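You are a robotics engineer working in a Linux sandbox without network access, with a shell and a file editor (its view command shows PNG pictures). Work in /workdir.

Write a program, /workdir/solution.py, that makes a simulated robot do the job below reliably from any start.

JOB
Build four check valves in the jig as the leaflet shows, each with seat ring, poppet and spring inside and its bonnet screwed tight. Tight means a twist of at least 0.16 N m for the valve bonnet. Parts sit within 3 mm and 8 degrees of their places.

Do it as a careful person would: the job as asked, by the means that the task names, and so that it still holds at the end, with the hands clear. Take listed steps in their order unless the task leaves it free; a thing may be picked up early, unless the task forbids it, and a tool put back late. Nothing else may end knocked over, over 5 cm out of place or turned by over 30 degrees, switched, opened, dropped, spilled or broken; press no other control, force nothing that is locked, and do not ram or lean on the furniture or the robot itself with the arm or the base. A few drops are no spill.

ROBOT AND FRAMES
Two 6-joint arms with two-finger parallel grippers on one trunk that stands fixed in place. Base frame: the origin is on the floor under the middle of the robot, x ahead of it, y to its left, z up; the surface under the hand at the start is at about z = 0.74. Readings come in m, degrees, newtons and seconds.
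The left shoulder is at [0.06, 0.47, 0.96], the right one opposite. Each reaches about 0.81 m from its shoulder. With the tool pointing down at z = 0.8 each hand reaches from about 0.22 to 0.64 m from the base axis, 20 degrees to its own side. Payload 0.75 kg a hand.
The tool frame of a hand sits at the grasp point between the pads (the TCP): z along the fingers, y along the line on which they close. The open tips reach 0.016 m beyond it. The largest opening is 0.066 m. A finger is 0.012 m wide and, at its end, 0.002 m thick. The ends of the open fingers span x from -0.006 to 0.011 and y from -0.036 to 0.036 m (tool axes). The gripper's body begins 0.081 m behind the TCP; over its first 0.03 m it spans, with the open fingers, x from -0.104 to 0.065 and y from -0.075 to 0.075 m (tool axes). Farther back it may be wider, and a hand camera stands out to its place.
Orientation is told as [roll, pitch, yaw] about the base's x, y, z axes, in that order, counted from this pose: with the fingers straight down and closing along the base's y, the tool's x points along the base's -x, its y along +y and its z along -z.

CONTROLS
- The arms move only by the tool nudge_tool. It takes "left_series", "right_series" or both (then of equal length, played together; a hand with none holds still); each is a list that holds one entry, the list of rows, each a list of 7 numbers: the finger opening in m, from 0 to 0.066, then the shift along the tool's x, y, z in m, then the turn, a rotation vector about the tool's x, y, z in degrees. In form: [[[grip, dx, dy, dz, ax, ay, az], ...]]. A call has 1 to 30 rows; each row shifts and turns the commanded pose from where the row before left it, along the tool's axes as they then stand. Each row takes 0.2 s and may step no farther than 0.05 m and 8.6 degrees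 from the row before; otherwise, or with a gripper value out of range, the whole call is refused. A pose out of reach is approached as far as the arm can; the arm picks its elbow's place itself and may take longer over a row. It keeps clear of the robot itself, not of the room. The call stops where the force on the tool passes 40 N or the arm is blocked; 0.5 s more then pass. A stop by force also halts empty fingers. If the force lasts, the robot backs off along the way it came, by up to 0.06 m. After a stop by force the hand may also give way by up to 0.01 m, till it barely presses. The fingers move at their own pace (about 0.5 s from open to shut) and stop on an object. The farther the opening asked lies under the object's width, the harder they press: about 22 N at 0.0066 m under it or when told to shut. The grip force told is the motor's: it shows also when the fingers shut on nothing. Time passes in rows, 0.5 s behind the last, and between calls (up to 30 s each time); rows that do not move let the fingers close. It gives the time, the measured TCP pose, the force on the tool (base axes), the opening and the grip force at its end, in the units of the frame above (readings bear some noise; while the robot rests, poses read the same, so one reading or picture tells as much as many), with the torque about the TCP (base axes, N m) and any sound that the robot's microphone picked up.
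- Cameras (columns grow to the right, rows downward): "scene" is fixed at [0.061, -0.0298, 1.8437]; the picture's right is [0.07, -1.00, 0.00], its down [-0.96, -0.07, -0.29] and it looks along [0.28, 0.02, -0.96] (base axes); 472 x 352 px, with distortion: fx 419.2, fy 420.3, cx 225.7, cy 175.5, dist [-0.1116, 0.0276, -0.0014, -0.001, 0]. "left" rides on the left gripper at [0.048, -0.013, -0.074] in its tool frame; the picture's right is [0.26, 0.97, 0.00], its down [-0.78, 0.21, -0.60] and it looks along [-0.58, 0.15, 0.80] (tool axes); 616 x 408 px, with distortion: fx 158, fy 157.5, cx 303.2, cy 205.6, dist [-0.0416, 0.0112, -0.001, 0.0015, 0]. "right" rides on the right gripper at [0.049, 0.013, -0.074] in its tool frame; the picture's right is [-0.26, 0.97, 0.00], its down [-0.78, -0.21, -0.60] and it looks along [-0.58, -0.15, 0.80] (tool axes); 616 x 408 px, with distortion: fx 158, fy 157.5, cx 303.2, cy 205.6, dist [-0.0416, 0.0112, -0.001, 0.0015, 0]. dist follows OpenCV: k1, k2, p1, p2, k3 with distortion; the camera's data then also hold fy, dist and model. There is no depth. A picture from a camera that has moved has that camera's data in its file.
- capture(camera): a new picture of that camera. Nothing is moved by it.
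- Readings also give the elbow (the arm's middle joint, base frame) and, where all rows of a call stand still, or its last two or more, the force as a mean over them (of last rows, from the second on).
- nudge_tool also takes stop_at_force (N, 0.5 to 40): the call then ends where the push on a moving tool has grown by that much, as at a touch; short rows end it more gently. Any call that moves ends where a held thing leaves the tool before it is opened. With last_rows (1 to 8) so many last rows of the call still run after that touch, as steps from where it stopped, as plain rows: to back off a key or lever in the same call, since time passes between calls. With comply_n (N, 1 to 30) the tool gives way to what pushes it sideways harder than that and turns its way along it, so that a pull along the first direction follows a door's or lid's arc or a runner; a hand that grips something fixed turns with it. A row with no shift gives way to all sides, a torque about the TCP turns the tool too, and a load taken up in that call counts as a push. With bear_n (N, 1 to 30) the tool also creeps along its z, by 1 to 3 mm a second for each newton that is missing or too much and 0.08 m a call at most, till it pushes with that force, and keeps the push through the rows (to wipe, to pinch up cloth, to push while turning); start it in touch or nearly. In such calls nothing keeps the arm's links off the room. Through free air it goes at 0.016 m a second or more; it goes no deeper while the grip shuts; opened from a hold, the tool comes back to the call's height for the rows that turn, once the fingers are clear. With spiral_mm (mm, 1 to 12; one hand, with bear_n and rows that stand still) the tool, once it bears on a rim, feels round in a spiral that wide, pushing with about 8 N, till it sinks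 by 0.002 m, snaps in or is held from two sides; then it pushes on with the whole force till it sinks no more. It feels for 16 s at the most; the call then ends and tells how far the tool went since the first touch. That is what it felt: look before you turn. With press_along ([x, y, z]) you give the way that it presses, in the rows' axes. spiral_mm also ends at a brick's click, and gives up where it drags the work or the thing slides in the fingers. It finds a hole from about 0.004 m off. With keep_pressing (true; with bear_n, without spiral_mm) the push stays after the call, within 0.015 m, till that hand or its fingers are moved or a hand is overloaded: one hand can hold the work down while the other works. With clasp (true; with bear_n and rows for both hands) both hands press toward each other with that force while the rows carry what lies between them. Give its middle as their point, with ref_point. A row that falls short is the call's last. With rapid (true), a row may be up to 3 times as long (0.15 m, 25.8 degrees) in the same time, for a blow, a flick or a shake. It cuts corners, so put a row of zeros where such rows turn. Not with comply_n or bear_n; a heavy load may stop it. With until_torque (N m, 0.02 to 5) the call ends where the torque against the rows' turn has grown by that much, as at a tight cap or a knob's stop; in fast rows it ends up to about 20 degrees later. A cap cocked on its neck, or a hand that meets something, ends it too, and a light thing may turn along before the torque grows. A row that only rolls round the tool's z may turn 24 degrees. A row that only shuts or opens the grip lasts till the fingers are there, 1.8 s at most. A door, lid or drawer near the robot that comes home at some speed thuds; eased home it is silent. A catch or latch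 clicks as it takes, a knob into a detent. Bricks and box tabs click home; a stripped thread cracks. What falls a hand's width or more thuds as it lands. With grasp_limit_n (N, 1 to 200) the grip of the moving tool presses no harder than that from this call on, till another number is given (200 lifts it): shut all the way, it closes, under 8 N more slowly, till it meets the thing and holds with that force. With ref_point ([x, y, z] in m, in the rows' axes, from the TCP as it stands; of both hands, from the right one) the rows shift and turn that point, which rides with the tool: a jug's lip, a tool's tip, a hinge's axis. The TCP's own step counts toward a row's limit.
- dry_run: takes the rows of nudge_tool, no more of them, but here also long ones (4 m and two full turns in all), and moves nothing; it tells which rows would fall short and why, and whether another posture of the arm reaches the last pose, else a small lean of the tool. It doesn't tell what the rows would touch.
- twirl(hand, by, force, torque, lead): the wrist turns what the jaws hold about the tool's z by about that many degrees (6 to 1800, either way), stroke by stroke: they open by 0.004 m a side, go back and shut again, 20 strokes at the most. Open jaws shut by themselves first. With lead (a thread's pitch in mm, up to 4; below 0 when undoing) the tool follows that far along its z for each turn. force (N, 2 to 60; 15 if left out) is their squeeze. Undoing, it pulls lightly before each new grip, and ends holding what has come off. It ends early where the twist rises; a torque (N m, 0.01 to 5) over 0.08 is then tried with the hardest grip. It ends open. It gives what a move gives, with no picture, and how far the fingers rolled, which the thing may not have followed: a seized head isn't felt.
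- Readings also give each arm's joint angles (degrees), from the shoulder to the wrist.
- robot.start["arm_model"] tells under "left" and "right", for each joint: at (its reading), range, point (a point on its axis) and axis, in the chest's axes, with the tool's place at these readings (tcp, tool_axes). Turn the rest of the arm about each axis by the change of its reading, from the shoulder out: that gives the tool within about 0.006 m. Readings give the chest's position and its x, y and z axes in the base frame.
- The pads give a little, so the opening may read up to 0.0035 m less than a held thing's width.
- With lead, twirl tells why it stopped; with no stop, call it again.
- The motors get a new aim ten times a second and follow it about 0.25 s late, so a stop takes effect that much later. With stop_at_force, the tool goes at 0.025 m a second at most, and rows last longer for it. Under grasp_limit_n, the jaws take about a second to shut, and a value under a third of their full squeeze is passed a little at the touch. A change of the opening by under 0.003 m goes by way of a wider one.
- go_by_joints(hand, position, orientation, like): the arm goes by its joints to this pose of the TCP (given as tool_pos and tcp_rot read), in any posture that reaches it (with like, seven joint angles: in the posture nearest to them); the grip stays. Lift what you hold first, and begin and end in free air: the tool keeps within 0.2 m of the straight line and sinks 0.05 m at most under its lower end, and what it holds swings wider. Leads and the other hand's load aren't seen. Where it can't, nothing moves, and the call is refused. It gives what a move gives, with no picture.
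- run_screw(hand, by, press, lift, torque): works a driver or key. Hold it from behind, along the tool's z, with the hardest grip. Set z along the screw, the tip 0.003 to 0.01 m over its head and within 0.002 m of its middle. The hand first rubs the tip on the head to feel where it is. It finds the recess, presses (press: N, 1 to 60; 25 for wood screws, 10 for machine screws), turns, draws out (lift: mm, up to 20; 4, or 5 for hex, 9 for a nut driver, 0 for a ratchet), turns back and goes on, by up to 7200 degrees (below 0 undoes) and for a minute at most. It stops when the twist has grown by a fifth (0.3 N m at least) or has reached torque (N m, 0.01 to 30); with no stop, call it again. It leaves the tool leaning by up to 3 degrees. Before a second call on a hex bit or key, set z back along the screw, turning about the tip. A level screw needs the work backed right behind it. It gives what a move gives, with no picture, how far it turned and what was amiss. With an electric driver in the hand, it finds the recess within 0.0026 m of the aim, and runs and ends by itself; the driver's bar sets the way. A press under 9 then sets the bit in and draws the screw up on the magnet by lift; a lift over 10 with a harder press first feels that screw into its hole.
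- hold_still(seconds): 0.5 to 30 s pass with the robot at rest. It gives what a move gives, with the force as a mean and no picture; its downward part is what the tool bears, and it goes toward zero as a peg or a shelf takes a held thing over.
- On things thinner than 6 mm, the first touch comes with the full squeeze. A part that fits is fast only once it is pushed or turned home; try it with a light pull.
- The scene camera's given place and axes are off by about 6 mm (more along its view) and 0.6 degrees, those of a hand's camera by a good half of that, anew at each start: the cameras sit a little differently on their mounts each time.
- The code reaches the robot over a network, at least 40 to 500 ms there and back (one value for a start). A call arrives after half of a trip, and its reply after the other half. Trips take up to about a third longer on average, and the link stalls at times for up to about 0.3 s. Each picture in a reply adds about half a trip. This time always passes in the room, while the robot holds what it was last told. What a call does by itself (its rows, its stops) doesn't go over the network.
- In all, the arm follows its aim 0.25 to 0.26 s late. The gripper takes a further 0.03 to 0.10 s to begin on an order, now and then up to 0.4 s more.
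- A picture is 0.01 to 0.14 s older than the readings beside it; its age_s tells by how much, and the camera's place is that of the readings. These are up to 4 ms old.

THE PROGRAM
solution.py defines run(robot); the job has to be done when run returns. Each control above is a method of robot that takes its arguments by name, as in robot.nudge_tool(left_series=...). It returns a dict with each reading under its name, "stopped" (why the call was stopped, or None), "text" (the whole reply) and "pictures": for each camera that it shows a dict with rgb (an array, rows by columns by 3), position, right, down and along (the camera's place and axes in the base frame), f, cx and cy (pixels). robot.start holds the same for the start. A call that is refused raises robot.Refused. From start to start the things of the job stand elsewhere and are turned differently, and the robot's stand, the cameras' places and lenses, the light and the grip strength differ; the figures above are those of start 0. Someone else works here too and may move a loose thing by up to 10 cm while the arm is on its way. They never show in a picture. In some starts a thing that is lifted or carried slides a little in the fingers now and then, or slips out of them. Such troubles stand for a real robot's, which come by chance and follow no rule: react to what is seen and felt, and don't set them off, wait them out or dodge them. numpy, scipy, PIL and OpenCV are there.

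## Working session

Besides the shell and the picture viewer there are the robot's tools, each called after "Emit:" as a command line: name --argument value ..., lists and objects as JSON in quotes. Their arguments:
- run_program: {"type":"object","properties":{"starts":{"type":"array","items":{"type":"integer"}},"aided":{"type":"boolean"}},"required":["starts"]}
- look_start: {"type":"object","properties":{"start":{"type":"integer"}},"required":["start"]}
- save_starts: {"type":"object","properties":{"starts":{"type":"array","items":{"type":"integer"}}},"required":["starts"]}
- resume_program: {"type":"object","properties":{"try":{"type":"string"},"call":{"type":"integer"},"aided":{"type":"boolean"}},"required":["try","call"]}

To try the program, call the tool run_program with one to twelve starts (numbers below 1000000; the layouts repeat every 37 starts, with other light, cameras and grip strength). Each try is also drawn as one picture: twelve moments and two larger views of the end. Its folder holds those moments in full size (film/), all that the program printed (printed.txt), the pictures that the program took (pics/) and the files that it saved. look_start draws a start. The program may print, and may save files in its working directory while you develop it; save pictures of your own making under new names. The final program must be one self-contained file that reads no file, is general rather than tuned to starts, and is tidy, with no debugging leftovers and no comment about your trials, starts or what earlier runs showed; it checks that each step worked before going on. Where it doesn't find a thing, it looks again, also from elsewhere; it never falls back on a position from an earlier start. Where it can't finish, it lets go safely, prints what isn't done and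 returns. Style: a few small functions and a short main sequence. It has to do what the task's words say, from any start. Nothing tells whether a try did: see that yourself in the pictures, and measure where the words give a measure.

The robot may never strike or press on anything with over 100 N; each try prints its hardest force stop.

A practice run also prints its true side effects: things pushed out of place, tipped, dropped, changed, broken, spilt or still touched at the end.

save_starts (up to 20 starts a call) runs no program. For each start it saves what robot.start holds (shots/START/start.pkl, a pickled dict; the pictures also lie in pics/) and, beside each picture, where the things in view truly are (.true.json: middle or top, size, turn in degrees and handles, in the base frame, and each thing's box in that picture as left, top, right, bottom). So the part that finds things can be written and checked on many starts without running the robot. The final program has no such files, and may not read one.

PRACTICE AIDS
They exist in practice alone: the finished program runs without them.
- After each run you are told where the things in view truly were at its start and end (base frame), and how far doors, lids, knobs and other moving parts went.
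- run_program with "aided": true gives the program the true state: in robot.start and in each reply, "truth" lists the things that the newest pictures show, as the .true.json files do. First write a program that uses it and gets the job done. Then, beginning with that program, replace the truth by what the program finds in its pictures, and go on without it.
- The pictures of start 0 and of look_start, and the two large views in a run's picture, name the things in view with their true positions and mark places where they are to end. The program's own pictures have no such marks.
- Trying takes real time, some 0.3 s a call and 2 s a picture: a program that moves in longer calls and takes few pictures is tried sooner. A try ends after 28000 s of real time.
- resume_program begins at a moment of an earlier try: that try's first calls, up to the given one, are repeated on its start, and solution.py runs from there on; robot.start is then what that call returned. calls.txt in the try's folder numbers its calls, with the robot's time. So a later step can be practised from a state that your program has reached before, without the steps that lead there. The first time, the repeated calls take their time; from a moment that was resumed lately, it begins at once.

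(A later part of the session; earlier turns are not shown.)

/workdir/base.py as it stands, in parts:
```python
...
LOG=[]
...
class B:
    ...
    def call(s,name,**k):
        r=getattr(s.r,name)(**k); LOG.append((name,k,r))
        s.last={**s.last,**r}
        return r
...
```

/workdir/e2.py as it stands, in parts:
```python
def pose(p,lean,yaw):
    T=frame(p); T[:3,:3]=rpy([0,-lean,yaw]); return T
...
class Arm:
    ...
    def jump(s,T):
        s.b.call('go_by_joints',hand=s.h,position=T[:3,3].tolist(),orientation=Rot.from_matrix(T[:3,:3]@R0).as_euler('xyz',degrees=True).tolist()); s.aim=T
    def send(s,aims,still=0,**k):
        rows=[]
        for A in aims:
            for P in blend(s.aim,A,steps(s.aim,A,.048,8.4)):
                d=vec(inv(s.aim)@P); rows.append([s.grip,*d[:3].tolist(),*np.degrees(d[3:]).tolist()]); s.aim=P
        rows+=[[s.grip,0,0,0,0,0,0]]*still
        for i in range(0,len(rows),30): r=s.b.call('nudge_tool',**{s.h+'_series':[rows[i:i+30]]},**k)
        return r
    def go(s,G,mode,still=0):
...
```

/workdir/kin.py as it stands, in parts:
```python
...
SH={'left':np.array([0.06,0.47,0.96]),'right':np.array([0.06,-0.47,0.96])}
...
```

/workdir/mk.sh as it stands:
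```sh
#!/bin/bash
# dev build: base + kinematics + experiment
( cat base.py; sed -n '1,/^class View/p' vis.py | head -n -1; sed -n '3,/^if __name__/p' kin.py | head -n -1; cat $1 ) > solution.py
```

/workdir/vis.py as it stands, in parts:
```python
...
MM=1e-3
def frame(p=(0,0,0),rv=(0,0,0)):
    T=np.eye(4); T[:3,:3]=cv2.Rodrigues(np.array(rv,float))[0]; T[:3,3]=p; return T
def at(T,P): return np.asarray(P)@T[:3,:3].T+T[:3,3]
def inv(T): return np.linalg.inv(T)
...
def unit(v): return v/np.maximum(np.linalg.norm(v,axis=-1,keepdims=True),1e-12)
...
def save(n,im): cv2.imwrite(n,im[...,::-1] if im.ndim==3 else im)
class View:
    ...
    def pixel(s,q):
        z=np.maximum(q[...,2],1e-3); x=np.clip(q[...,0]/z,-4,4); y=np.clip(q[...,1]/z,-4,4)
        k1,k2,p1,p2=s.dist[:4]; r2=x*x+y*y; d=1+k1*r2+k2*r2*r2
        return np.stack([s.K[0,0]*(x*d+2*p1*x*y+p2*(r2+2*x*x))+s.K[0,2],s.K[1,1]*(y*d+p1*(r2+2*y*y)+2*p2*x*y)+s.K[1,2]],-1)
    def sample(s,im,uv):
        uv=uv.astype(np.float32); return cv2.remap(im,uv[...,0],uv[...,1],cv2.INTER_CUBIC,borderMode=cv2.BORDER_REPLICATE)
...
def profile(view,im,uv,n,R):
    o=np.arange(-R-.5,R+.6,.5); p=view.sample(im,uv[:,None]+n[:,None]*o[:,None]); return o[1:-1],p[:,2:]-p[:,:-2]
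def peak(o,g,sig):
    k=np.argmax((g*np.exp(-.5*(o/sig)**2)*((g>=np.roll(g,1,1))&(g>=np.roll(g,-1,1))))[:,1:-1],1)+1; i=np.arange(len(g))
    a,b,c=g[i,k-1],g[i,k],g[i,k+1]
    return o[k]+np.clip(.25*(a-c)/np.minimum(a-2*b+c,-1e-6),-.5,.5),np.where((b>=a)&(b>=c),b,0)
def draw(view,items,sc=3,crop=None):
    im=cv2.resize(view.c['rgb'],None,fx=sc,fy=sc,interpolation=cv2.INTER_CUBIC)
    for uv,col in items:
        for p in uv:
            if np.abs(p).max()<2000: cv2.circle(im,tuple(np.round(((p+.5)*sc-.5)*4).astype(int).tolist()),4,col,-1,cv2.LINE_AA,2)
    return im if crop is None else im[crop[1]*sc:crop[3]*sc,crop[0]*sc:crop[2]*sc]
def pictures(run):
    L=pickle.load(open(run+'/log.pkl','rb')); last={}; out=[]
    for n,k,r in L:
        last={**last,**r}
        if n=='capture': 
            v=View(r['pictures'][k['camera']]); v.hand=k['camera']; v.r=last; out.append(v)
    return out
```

Emit:
run_program --starts '[0]'

```text
start 0: the program ran to its end; ended at 254 s after 242 calls; force stops 0; side effects: none; picture: runs/007_start0/film.png
truly, at the start (base frame, m): valve body middle [0.386, 0.234, 0.764], turned -102.0 degrees; valve body middle [0.511, 0.287, 0.764], turned 156.0 degrees; valve body middle [0.421, 0.019, 0.76], turned 100.0 degrees; valve body middle [0.524, 0.226, 0.764], turned 111.0 degrees; seat ring middle [0.562, -0.267, 0.748], turned 81.0 degrees; seat ring middle [0.688, -0.278, 0.744], turned 95.0 degrees; seat ring middle [0.403, 0.076, 0.744], turned 74.0 degrees; seat ring middle [0.68, -0.393, 0.744], turned -109.0 degrees; poppet middle [0.381, -0.145, 0.753], turned -110.0 degrees; poppet middle [0.396, -0.092, 0.753], turned 54.0 degrees; poppet middle [0.419, -0.033, 0.753], turned 46.0 degrees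; poppet middle [0.348, -0.012, 0.753], turned 1.0 degrees; valve spring middle [0.321, -0.277, 0.75], turned -176.0 degrees; valve spring middle [0.606, 0.021, 0.75], turned 62.0 degrees; valve spring middle [0.697, -0.338, 0.75], turned -63.0 degrees; valve spring middle [0.439, -0.078, 0.75], turned 112.0 degrees
truly, at the end (base frame, m): valve body middle [0.386, 0.234, 0.764], turned -102.0 degrees; valve body middle [0.421, 0.019, 0.76], turned 100.0 degrees; valve body middle [0.524, 0.226, 0.764], turned 111.0 degrees; seat ring middle [0.562, -0.267, 0.748], turned 81.0 degrees; seat ring middle [0.688, -0.278, 0.744], turned 95.0 degrees; seat ring middle [0.403, 0.076, 0.744], turned 74.0 degrees; seat ring middle [0.68, -0.393, 0.744], turned -109.0 degrees; poppet middle [0.381, -0.145, 0.753], turned -110.0 degrees; poppet middle [0.396, -0.092, 0.753], turned 54.0 degrees; poppet middle [0.419, -0.033, 0.753], turned 46.0 degrees; poppet middle [0.348, -0.012, 0.753], turned 1.0 degrees; valve spring middle [0.321, -0.277, 0.75], turned -176.0 degrees; valve spring middle [0.606, 0.021, 0.75], turned 62.0 degrees; valve spring middle [0.697, -0.338, 0.75], turned -63.0 degrees; valve spring middle [0.439, -0.078, 0.75], turned 112.0 degrees; valve bonnet middle [0.383, 0.126, 0.763], turned 169.0 degrees
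move right [ 0.3 -0.5  1. ] err mm [ 5.7  2.  -0.3] deg [0.6 0.1 0.1] F [10.9, -0.9, 2.1] w 0.0659 None 3.0 
A 8 xy [2.9 2.  1.6 1.2 1.1 0.8 0.2 2.5 1.5] z [-4.3  0.5  0.2 -1.7 -1.7 -1.9 -0.2 -0.4  0.9]
B 8 xy [3.4 1.3 0.8 1.2 1.1 1.  0.2 1.5 1.3] z [-4.9 -1.2 -2.  -1.9 -1.5 -2.1 -0.5 -0.2 -0.2]
C 8 xy [3.1 0.5 1.8 2.9 2.2 1.5 0.3 0.3 0.1] z [-5.7 -2.2  6.5 -3.1 -5.2 -0.8  0.3  1.   3.2]
A 6 xy [5.9 0.4 2.4 1.  1.1 2.5 1.7 0.3 2.3] z [-2.8 -0.1  0.9 -0.1  0.2 -2.9  6.  -1.5 -2.6]
B 6 xy [4.4 1.7 0.5 0.4 0.2 1.  1.2 1.3 1.3] z [-4.  -1.4 -0.3  0.   1.1 -1.4 -1.1  3.8 -0.3]
C 6 xy [4.  1.8 0.5 1.4 0.3 0.6 0.5 1.  1. ] z [-1.8  0.3  0.2 -0.9  0.3  0.  -0.5 -0.7 -0.1]
A 6 xy [4.3 1.4 1.1 0.7 0.4 1.7 0.2 0.4 1.2] z [-3.4  0.7  1.6 -0.9 -0.8 -1.2 -1.   0.4  1.7]
B 6 xy [3.8 0.8 1.9 1.2 0.4 0.5 0.9 1.2 0.7] z [-3.8 -3.1 -0.3 -0.3 -0.7 -1.1  1.5  0.6 -0.7]
C 6 xy [1.9 0.8 0.4 0.2 0.3 0.7 1.2 1.4 0.9] z [-3.8  1.  -0.3 -0.2  0.2 -0.8 -1.5 -0.6  0.3]
A 6 xy [4.4 0.2 0.6 0.7 0.5 1.1 0.7 1.2 1.4] z [-5.3  1.2 -0.4 -0.2 -0.8 -4.4  3.4 -0.2 -0.7]
B 6 xy [2.8 0.4 1.2 1.7 1.5 1.4 0.5 1.4 0.3] z [-3.5  0.4 -0.9 -2.  -2.3  2.3  0.8 -1.2 -0.8]
C 6 xy [5.5 1.4 2.4 1.7 0.6 0.7 2.1 1.  0.9] z [-4.2 -2.4  2.3  0.7  0.  -0.7 -2.8 -1.  -1.2]
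A 32 xy [5.  0.9 0.6 1.  0.7 1.3 1.2 1.9 0.8] z [-7.1 -0.1 -0.8 -1.9  1.2 -0.9  1.1  0.6 -0.6]
B 32 xy [2.6 2.3 2.6 0.4 2.  1.1 0.7 1.4 0.9] z [-6.2 -0.7 -5.3  2.4 -0.8 -1.7 -1.7  0.1  0.3]
C 32 xy [3.2 0.6 1.  2.5 1.1 0.4 0.5 1.3 1.1] z [-6.5 -0.7  0.5 -2.8 -0.1  0.8 -0.3  5.8  6.1]
A 6 xy [1.7 0.9 0.9 0.9 0.6 0.6 1.9 1.  1.6] z [-3.4  1.1  0.4 -0.6  0.1 -0.7 -1.1  0.1  2.5]
B 6 xy [2.8 1.5 1.7 1.2 0.9 0.9 1.2 1.4 1.6] z [-1.9  2.2 -0.2 -0.1 -1.5  2.9 -1.6  3.6 -2.4]
C 6 xy [4.9 1.3 2.2 0.8 0.3 1.1 2.1 1.3 0.2] z [-2.4  0.2 -0.4  0.6  0.1 -0.7 -1.4 -0.3  0.3]
A 6 xy [4.3 2.2 0.4 0.7 0.7 1.8 1.9 1.  1.3] z [-3.5 -0.8  1.5 -0.4 -0.7 -1.3  0.3  0.1  1.2]
B 6 xy [6.1 0.7 0.8 1.2 1.1 1.9 1.8 1.1 1.1] z [-3.5 -0.4  1.5 -1.3 -1.3 -0.2  0.8  1.   1.2]
C 6 xy [5.3 1.6 1.7 0.3 0.4 1.9 0.8 2.2 1. ] z [-3.5 -0.9  0.3  0.4 -0.4 -1.7  0.   0.7  0.2]
A 6 xy [4.3 1.5 1.6 1.1 0.3 0.4 0.4 1.  1.3] z [-1.9 -0.1 -0.5  0.3 -0.3 -0.7  0.5 -0.1 -1.9]
B 6 xy [4.4 0.5 0.3 0.6 1.4 1.4 0.6 1.3 0.9] z [-1.8  1.6  0.5  0.1 -2.6  3.1 -1.6  2.3 -0.6]
C 6 xy [5.6 1.  2.7 0.7 0.8 0.3 0.7 0.9 1.1] z [-2.6 -2.   0.9  0.6  1.2  0.2  0.  -1.8 -0.1]
```

```bash
cd /workdir && sed -n '1,/^def run/p' e2.py | head -n -1 > armdev.py && cat armdev.py > e3.py && cat >> e3.py <<'E'
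def run(robot):
    b=B(robot)
    try:
        A={h:Arm(b,h) for h in SH}
        A['right'].jump(pose([.3,-.4,1.0],0,0))
        for h,s in (('left',1),('right',-1)):
            a=A[h]; a.jump(pose([.42,.12*s,.95],35,-30*s))
            for lean,z in((50,.88),(25,.9)):
              a.go(pose([.47,.05*s,z],lean,-25*s),'')
              for g in (.066,.055,.044,.033,.022,.011,0):
                a.grip=g; a.send([],3); b.call('capture',camera=h)
            a.grip=.066; a.go(pose([.3,.4*s,1.0],0,0),'')
        A['right'].grip=.03
        A['right'].go(pose([.40,-.03,.86],0,0),'')
        for p,l,y in (([.40,.04,.87],50,-90),([.38,.03,.89],40,-70)):
            A['left'].go(pose(p,l,y),'',2); b.call('capture',camera='left')
        A['right'].go(pose([.40,-.03,.86],0,90),'',2); b.call('capture',camera='left')
    finally:
        pickle.dump(LOG,open('log.pkl','wb'))
E
./mk.sh e3.py; python3 t4.py 2>&1 | head -4
```

```text
mode  rms 2.270155152713891 jig [ 0.007  -0.0108  0.0035 -0.0171]
 dq [-0.15  0.06 -1.18 -1.59 -3.06  3.14] mount [ 2.6 -1.2 -0.3] [ 0.32 -0.48 -0.26] flex [ 0.  0. -0. -0. -0. -0.] base [-0. -0.  0.] [ 0. -0.  0.]
 dq [-0.78 -0.3   0.62 -1.06 -1.08  1.43] mount [ 1.5 -2.9  7.9] [-0.22 -0.06 -0.  ] flex [ 0.  0. -0. -0.  0.  0.] base [-0. -0.  0.] [ 0. -0.  0.]
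mode g rms 2.1246285356340744 jig [ 0.0074 -0.0108  0.0059 -0.0178]
```

Emit:
run_program --starts '[0]'

```text
start 0: the program ran to its end; ended at 83 s after 72 calls; force stops 0; side effects: none; picture: runs/008_start0/film.png
truly, at the start (base frame, m): valve body middle [0.386, 0.234, 0.764], turned -102.0 degrees; valve body middle [0.511, 0.287, 0.764], turned 156.0 degrees; valve body middle [0.421, 0.019, 0.76], turned 100.0 degrees; valve body middle [0.524, 0.226, 0.764], turned 111.0 degrees; seat ring middle [0.562, -0.267, 0.748], turned 81.0 degrees; seat ring middle [0.688, -0.278, 0.744], turned 95.0 degrees; seat ring middle [0.403, 0.076, 0.744], turned 74.0 degrees; seat ring middle [0.68, -0.393, 0.744], turned -109.0 degrees; poppet middle [0.381, -0.145, 0.753], turned -110.0 degrees; poppet middle [0.396, -0.092, 0.753], turned 54.0 degrees; poppet middle [0.419, -0.033, 0.753], turned 46.0 degrees; poppet middle [0.348, -0.012, 0.753], turned 1.0 degrees; valve spring middle [0.321, -0.277, 0.75], turned -176.0 degrees; valve spring middle [0.606, 0.021, 0.75], turned 62.0 degrees; valve spring middle [0.697, -0.338, 0.75], turned -63.0 degrees; valve spring middle [0.439, -0.078, 0.75], turned 112.0 degrees
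truly, at the end (base frame, m): valve body middle [0.511, 0.287, 0.764], turned 156.0 degrees; valve body middle [0.421, 0.019, 0.76], turned 100.0 degrees; valve body middle [0.524, 0.226, 0.764], turned 111.0 degrees; seat ring middle [0.562, -0.267, 0.748], turned 81.0 degrees; seat ring middle [0.688, -0.278, 0.744], turned 95.0 degrees; seat ring middle [0.68, -0.393, 0.744], turned -109.0 degrees; poppet middle [0.381, -0.145, 0.753], turned -110.0 degrees; poppet middle [0.396, -0.092, 0.753], turned 54.0 degrees; poppet middle [0.419, -0.033, 0.753], turned 46.0 degrees; poppet middle [0.348, -0.012, 0.753], turned 1.0 degrees; valve spring middle [0.321, -0.277, 0.75], turned -176.0 degrees; valve spring middle [0.606, 0.021, 0.75], turned 62.0 degrees; valve spring middle [0.697, -0.338, 0.75], turned -63.0 degrees; valve spring middle [0.439, -0.078, 0.75], turned 112.0 degrees; valve bonnet middle [0.34, 0.048, 0.763], turned 151.0 degrees; valve bonnet middle [0.526, 0.38, 0.763], turned -178.0 degrees
```

```bash
cd /workdir && cat > t7.py <<'E'
from vis import *
V=pictures('runs/008_start0')
gam=lambda im:(255*(im/255.)**.5).astype(np.uint8)
ims=[cv2.resize(gam(V[k].c['rgb']),None,fx=1.3,fy=1.3,interpolation=cv2.INTER_CUBIC) for k in (0,3,6,28,29,30)]
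save('v/a.png',np.vstack([np.hstack(ims[i:i+2]) for i in (0,2,4)]))
print([v.r[v.hand+'_gripper_width'] for v in V])
E
python3 t7.py
```

```text
[0.0659, 0.0551, 0.044, 0.0329, 0.0218, 0.0111, 0.0, 0.0659, 0.0551, 0.044, 0.0329, 0.0218, 0.0111, 0.0, 0.0659, 0.0551, 0.044, 0.0329, 0.0218, 0.0111, 0.0, 0.0659, 0.0551, 0.044, 0.0329, 0.0218, 0.0111, 0.0, 0.0659, 0.0659, 0.0622]
```

View /workdir/v/a.png

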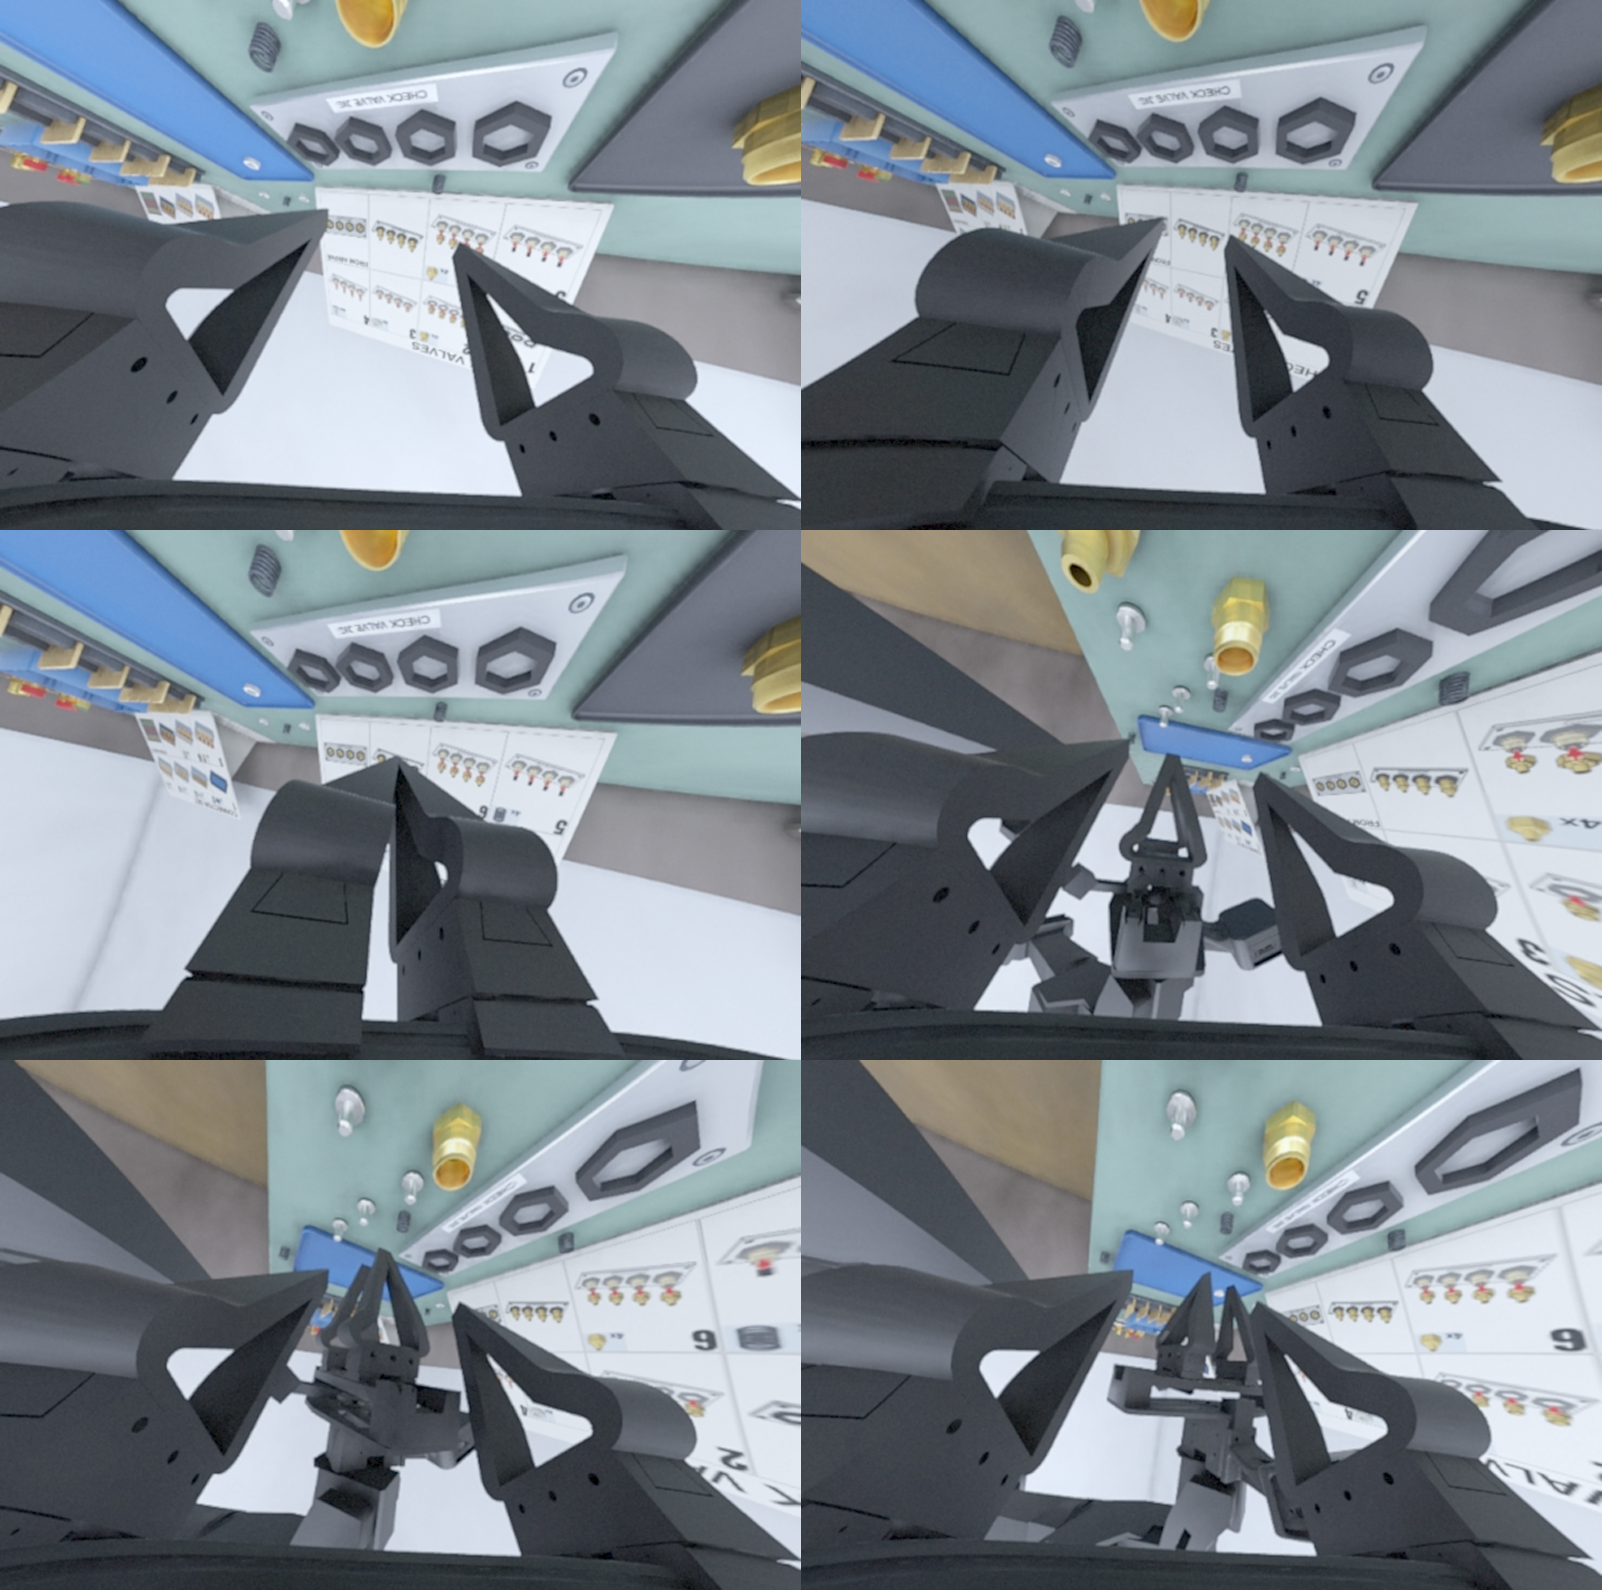

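```bash
cd /workdir && cat > t7.py <<'E'
from vis import *
V=pictures('runs/008_start0')
gam=lambda im:(255*(im/255.)**.5).clip(0,255).astype(np.uint8)
def mount(h):
    s=1 if h=='left' else -1
    T=frame([.049,-.013*s,-.074]); al=unit(np.array([-.577,.153*s,.802])); ri=unit(np.array([.256*s,.967,0])); ri=unit(ri-al*(al@ri)); T[:3,:3]=np.c_[ri,np.cross(al,ri),al]; return T
ims=[]
for k in (0,2,14,16):
  v=V[k]; w=v.r[v.hand+'_gripper_width']
  for s in (-1,1):
    X,Z=np.meshgrid(np.arange(-.025,.03,.00015),np.arange(-.07,.025,.00015))
    uv=v.pixel(at(inv(mount(v.hand)),np.stack([X,X*0+s*w/2,Z],-1))); im=gam(v.sample(v.rgb,uv).clip(0,255))
    for x in np.arange(-.02,.03,.01): cv2.line(im,(int((x+.025)/.00015),0),(int((x+.025)/.00015),999),(255,0,0) if abs(x)<1e-6 else (0,160,0),1)
    for z in np.arange(-.06,.025,.01): cv2.line(im,(0,int((z+.07)/.00015)),(999,int((z+.07)/.00015)),(255,0,0) if abs(z)<1e-6 else (0,160,0),1)
    ims.append(im)
save('v/a.png',np.vstack([np.hstack(ims[:4]),np.hstack(ims[4:])]))
save('v/b.png',np.hstack([cv2.resize(gam(V[k].c['rgb'][130:300,230:360]),None,fx=5,fy=5,interpolation=cv2.INTER_CUBIC) for k in (28,30)]))
E
python3 t7.py
```

```text
(no output)
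```

View /workdir/v/a.png

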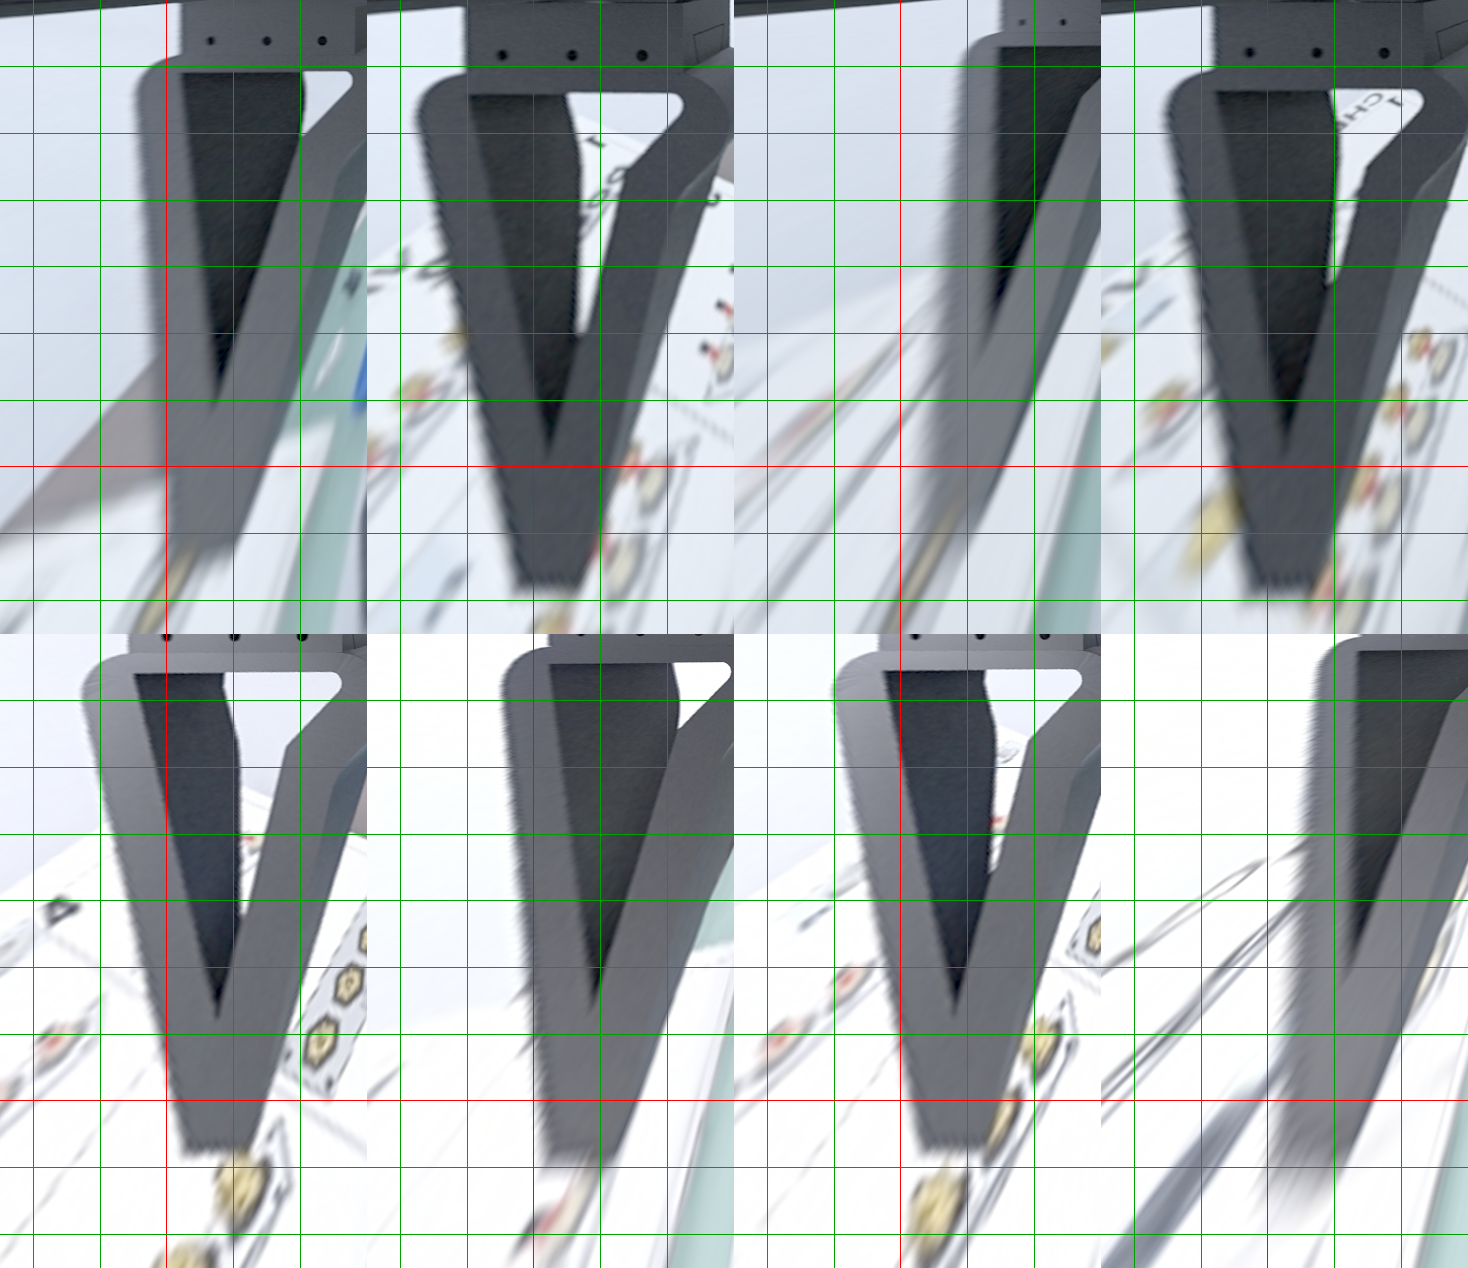

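View /workdir/v/b.png

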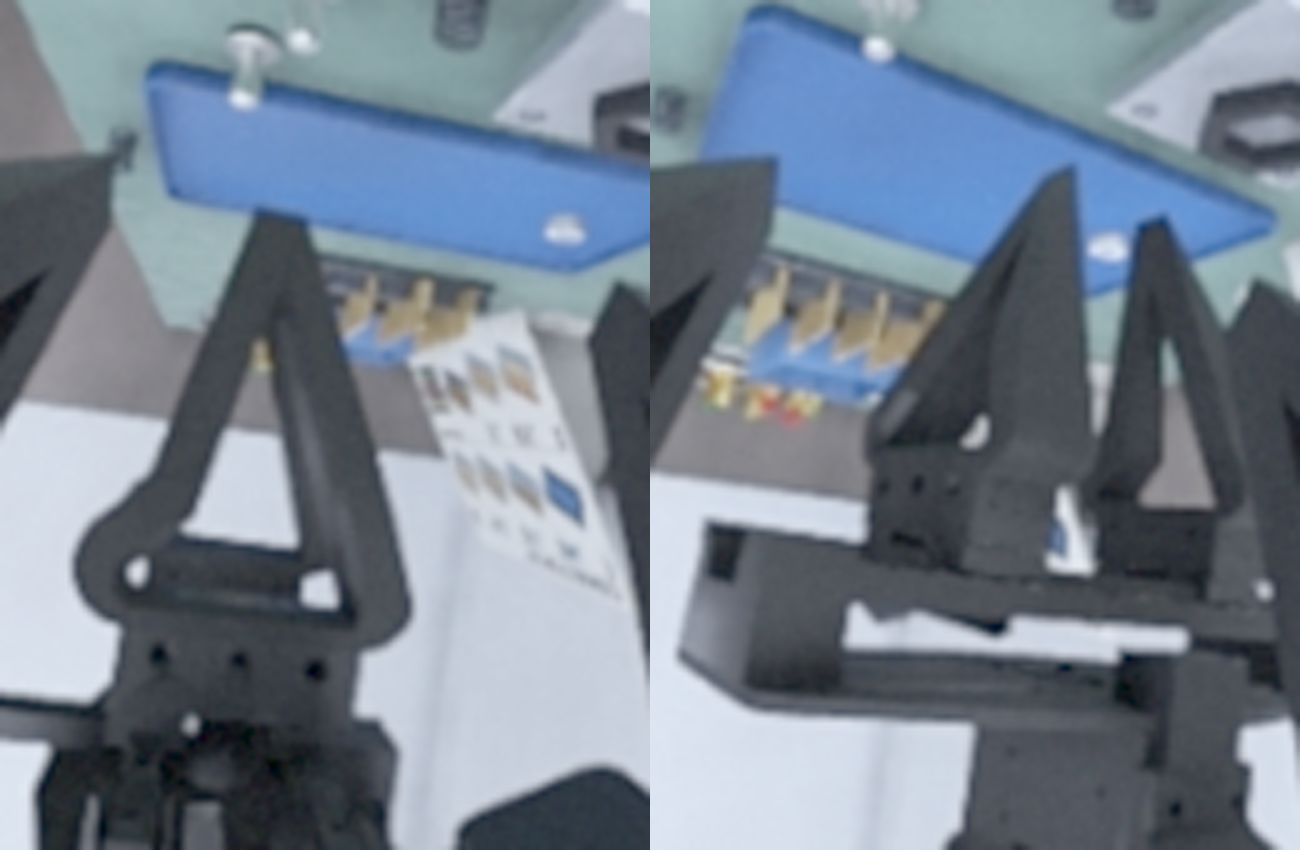

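```bash
cd /workdir && cat > t8.py <<'E'
from vis import *
from scipy.optimize import least_squares
def mount(h):
    s=1 if h=='left' else -1
    T=frame([.049,-.013*s,-.074]); al=unit(np.array([-.577,.153*s,.802])); ri=unit(np.array([.256*s,.967,0])); ri=unit(ri-al*(al@ri)); T[:3,:3]=np.c_[ri,np.cross(al,ri),al]; return T
V=pictures('runs/008_start0')[:28]
def segs(p):
    # (x,t,z) ends, and direction of the bright side
    return [((p[0],0,13),(p[1],0,-46),(-1,0,0),30),((p[0]+1.5,0,p[10]),(p[2]-2,0,p[10]),(0,0,1),4),((p[2],p[3],13),(p[4],p[5],-30),(1,1,0),26),((18,0,p[6]),(22,0,p[6]),(0,0,1),4),((p[7],0,-32),(p[8],0,-41),(-1,0,0),5)]
def pts(p,w):
    P=[];D=[];O=[];I=[]
    for s in (-1,1):
        for k,(a,b,o,n) in enumerate(segs(p)):
            a,b,o=[np.array(x,float)*[1,s,1] for x in (a,b,o)]; t=np.linspace(0,1,n)[:,None]
            P.append((a+t*(b-a))*MM+[0,s*(w/2+p[9]*MM),0]); D.append(np.tile(unit(b-a),(n,1))); O.append(np.tile(o,(n,1))); I+=[k]*n
    return np.vstack(P),np.vstack(D),np.vstack(O),np.array(I)
p0=np.array([-2.5,-15,8,2,18,16,-58,12.5,14.5,0,16]); x=np.r_[p0,np.zeros(12)]
x[11:14]=[0,1.5,0]; x[17:20]=[-4,0,4]
def cam(x,h):
    m=x[11:17] if h=='left' else x[17:23]; return inv(frame(m[:3]*MM)@mount(h)@frame([0,0,0],np.radians(m[3:])))
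for R in (10,6,4,2,2,1.5):
    obs=[]
    for v in V:
        w=v.r[v.hand+'_gripper_width']
        if w<.03: continue
        P,D,O,I=pts(x,w); T=cam(x,v.hand); uv=v.pixel(at(T,P)); t=unit(v.pixel(at(T,P+1e-4*D))-uv); n=np.c_[t[:,1],-t[:,0]]; n*=np.sign(((v.pixel(at(T,P+1e-4*O))-uv)*n).sum(1))[:,None]
        o,g=profile(v,v.rgb[...,1],uv,n,R); d,b=peak(o,g,R*.7); obs.append((v,w,uv+n*d[:,None],n,np.clip((b-15)/25,0,1),I))
    def f(x): return np.r_[np.concatenate([ww*((v.pixel(at(cam(x,v.hand),pts(x,w)[0]))-tg)*n).sum(1) for v,w,tg,n,ww,I in obs]),(x[:11]-p0)/np.r_[[10]*10,.01],x[11:]/np.tile([3,3,3,.3,.3,.3],2)]
    r=least_squares(f,x,loss='cauchy',f_scale=R/5,max_nfev=15); x=r.x; ww=np.concatenate([o[4] for o in obs]); I=np.concatenate([o[5] for o in obs]); res=r.fun[:len(ww)]
    print(x.round(2),[np.median(np.abs(res[(ww>.5)&(I==k)])).round(2) for k in range(5)])
ims=[draw(v,[(v.pixel(at(cam(x,v.hand),pts(x,v.r[v.hand+'_gripper_width'])[0])),(255,0,0))],2,(100,120,500,360)) for v in (V[0],V[10],V[14],V[24])]
save('v/a.png',np.vstack([np.hstack(ims[:2]),np.hstack(ims[2:])]))
E
python3 t8.py
```

```text
[ 14.92   7.59  28.06  -1.45  39.18  10.86 -65.75  29.46  32.06   2.69  16.    21.62   2.53 -11.13   0.67  -0.99  -1.25  18.85  -1.61  -2.5    0.04   1.61   1.33] [np.float64(0.49), np.float64(0.66), np.float64(0.18), np.float64(4.22), np.float64(0.56)]
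[ -5.15 -12.75   7.66  -0.69  18.89  11.49 -64.16   9.48  12.1    2.56  16.     2.25   3.4  -11.45   0.59  -1.61  -0.98  -1.08  -2.14  -1.94  -0.09   1.96   1.08] [np.float64(0.38), np.float64(0.75), np.float64(0.14), np.float64(0.94), np.float64(0.45)]
[ -5.03 -12.62   7.77  -0.5   19.01  11.58 -64.85   9.65  12.29   2.65  16.     2.62   3.76 -11.74   0.61  -1.81  -0.93  -0.78  -2.31  -2.2   -0.05   2.07   1.02] [np.float64(0.38), np.float64(0.76), np.float64(0.13), np.float64(0.85), np.float64(0.35)]
[ -4.25 -12.03   8.41  -0.33  19.51  12.07 -64.46  10.32  12.93   2.52  16.     3.06   3.8  -11.22   0.62  -1.8   -0.88  -0.35  -2.39  -1.72  -0.01   2.06   0.92] [np.float64(0.35), np.float64(0.65), np.float64(0.12), np.float64(0.18), np.float64(0.32)]
[ -4.3  -12.13   8.44  -0.43  19.45  12.16 -64.61  10.27  12.84   2.58  16.     3.06   3.72 -11.29   0.63  -1.75  -0.86  -0.34  -2.25  -1.84  -0.01   1.98   0.91] [np.float64(0.34), np.float64(0.71), np.float64(0.11), np.float64(0.3), np.float64(0.37)]
[ -4.01 -11.95   8.64  -0.35  19.6   12.34 -64.46  10.51  13.03   2.53  16.     3.17   3.64 -11.07   0.62  -1.69  -0.83  -0.21  -2.24  -1.65  -0.     1.95   0.87] [np.float64(0.31), np.float64(0.56), np.float64(0.1), np.float64(0.31), np.float64(0.34)]
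```

View /workdir/v/a.png

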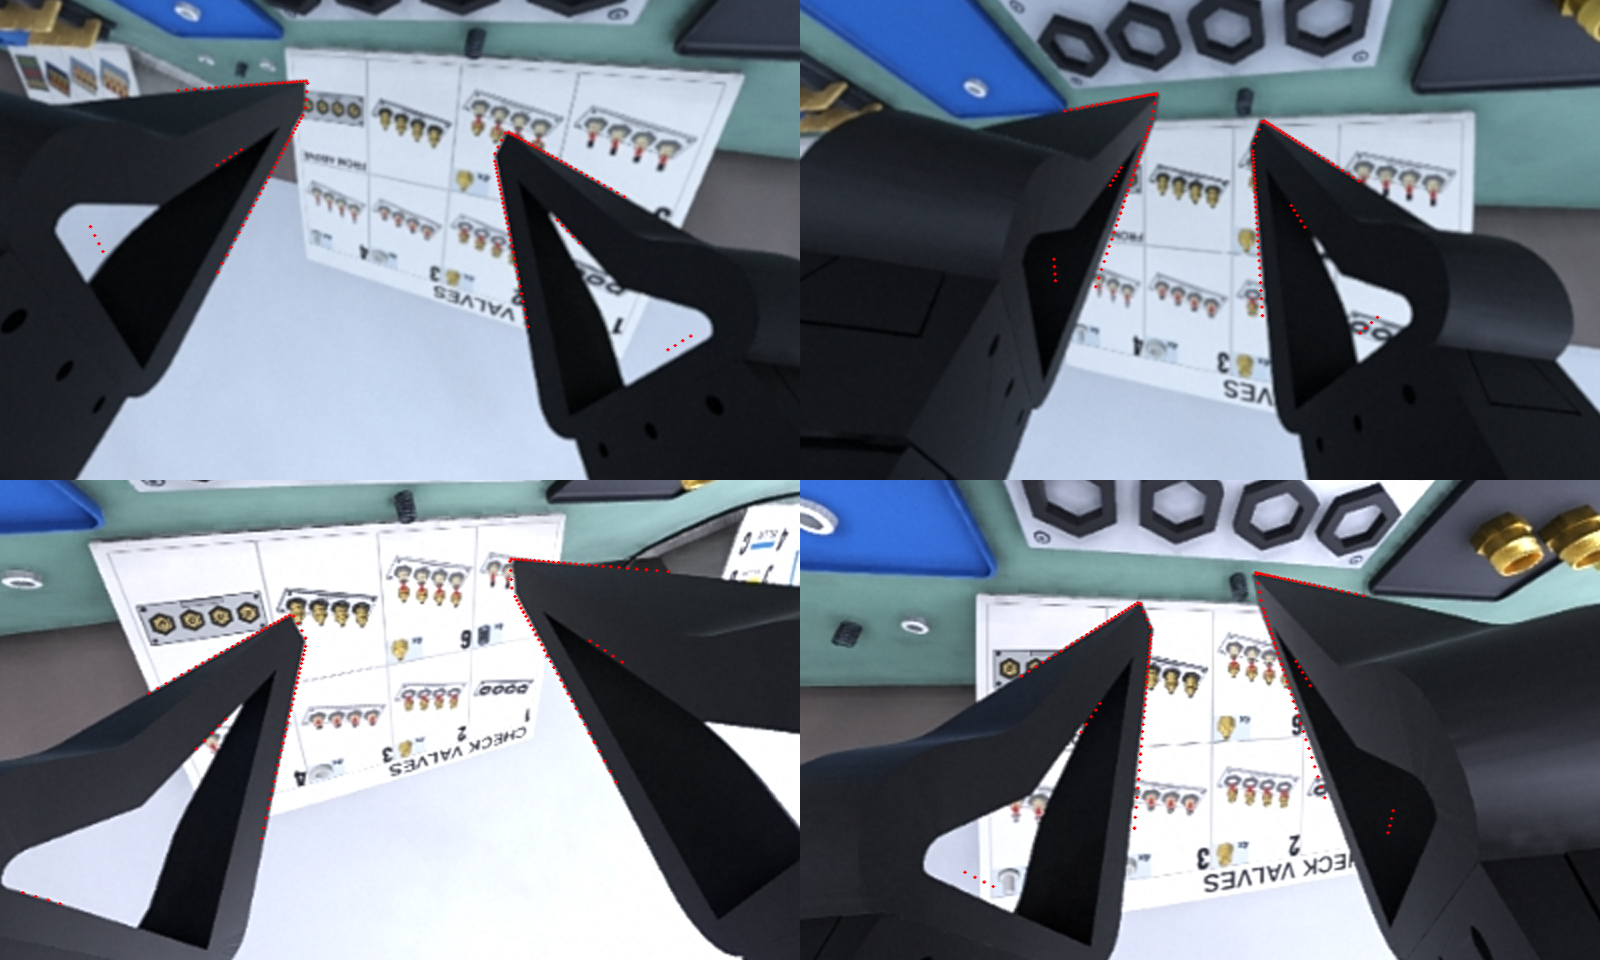

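```bash
cd /workdir && python3 - <<'E'
s=open('t8.py').read()
s=s.replace("P.append((a+t*(b-a))*MM+[0,s*(w/2+p[9]*MM),0])","Q=a+t*(b-a); Q[:,1]+=s*(p[9]+(k!=2)*p[10]*(16-Q[:,2])/70); P.append(Q*MM+[0,s*w/2,0])")
s=s.replace("((p[0]+1.5,0,p[10]),(p[2]-2,0,p[10])","((p[0]+1.5,0,16),(p[2]-2,0,16)")
s=s.replace("p0=np.array([-2.5,-15,8,2,18,16,-58,12.5,14.5,0,16])","p0=np.array([-4,-15,7,1,18,14,-59,10.5,12.5,0,3])").replace("np.r_[[10]*10,.01]","10").replace("x[11:14]=[0,1.5,0]; x[17:20]=[-4,0,4]","x[11:14]=[1,2,-5]; x[17:20]=[-3,-1,2]").replace("(10,6,4,2,2,1.5)","(8,6,4,4,2,2,1.5)")
s=s.replace("x[11:]/np.tile([3,3,3,.3,.3,.3],2)","x[11:]/np.tile([3,3,3,.3,.3,.3],2)*R/8").replace("r=least_squares(f,x,loss='cauchy',f_scale=R/5,max_nfev=15); x=r.x","fix=lambda y:np.r_[y[0],y[1],7,y[3:]]; r=least_squares(lambda y:f(fix(y)),x,loss='cauchy',f_scale=R/5,max_nfev=15); x=fix(r.x)")
open('t8.py','w').write(s)
E
python3 t8.py
```

```text
[ -4.39 -23.49   7.     3.25  16.57  19.52 -54.41   6.79   8.61   0.     5.78  -1.36   0.97  -1.77   0.16  -0.05  -0.34  -4.92   0.42   6.7   -0.24   0.06   0.26] [np.float64(0.14), np.float64(0.22), np.float64(0.11), np.float64(3.35), np.float64(0.23)]
[ -4.34 -25.59   7.     3.57  15.89  21.88 -54.57   6.36   8.1    0.04   6.94  -1.35   0.68  -2.19   0.24   0.11  -0.28  -4.81   0.67   6.95  -0.31  -0.07   0.17] [np.float64(0.13), np.float64(0.14), np.float64(0.11), np.float64(0.78), np.float64(0.15)]
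[ -4.18 -25.56   7.     3.76  15.86  21.99 -54.69   6.42   8.13   0.07   7.03  -1.24   0.88  -2.41   0.29   0.    -0.23  -4.75   0.58   6.92  -0.28  -0.04   0.14] [np.float64(0.11), np.float64(0.13), np.float64(0.09), np.float64(0.78), np.float64(0.14)]
[ -4.19 -25.54   7.     3.79  15.85  22.06 -54.94   6.44   8.15   0.08   7.02  -1.2    0.85  -2.55   0.3    0.01  -0.24  -4.72   0.55   6.97  -0.3   -0.01   0.13] [np.float64(0.11), np.float64(0.11), np.float64(0.1), np.float64(0.5), np.float64(0.1)]
[ -4.16 -25.54   7.     3.84  15.86  22.14 -54.86   6.48   8.17   0.07   7.04  -1.15   0.85  -2.46   0.26   0.01  -0.23  -4.68   0.57   7.02  -0.32  -0.02   0.13] [np.float64(0.1), np.float64(0.1), np.float64(0.09), np.float64(0.27), np.float64(0.1)]
[ -4.15 -25.57   7.     3.86  15.87  22.11 -54.83   6.47   8.16   0.07   7.05  -1.17   0.84  -2.41   0.27   0.02  -0.22  -4.71   0.56   7.01  -0.3   -0.03   0.12] [np.float64(0.1), np.float64(0.11), np.float64(0.09), np.float64(0.61), np.float64(0.1)]
[ -4.15 -25.59   7.     3.84  15.85  22.14 -54.82   6.44   8.14   0.07   7.06  -1.19   0.82  -2.43   0.28   0.03  -0.23  -4.72   0.57   7.04  -0.3   -0.04   0.12] [np.float64(0.1), np.float64(0.11), np.float64(0.09), np.float64(0.2), np.float64(0.08)]
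```

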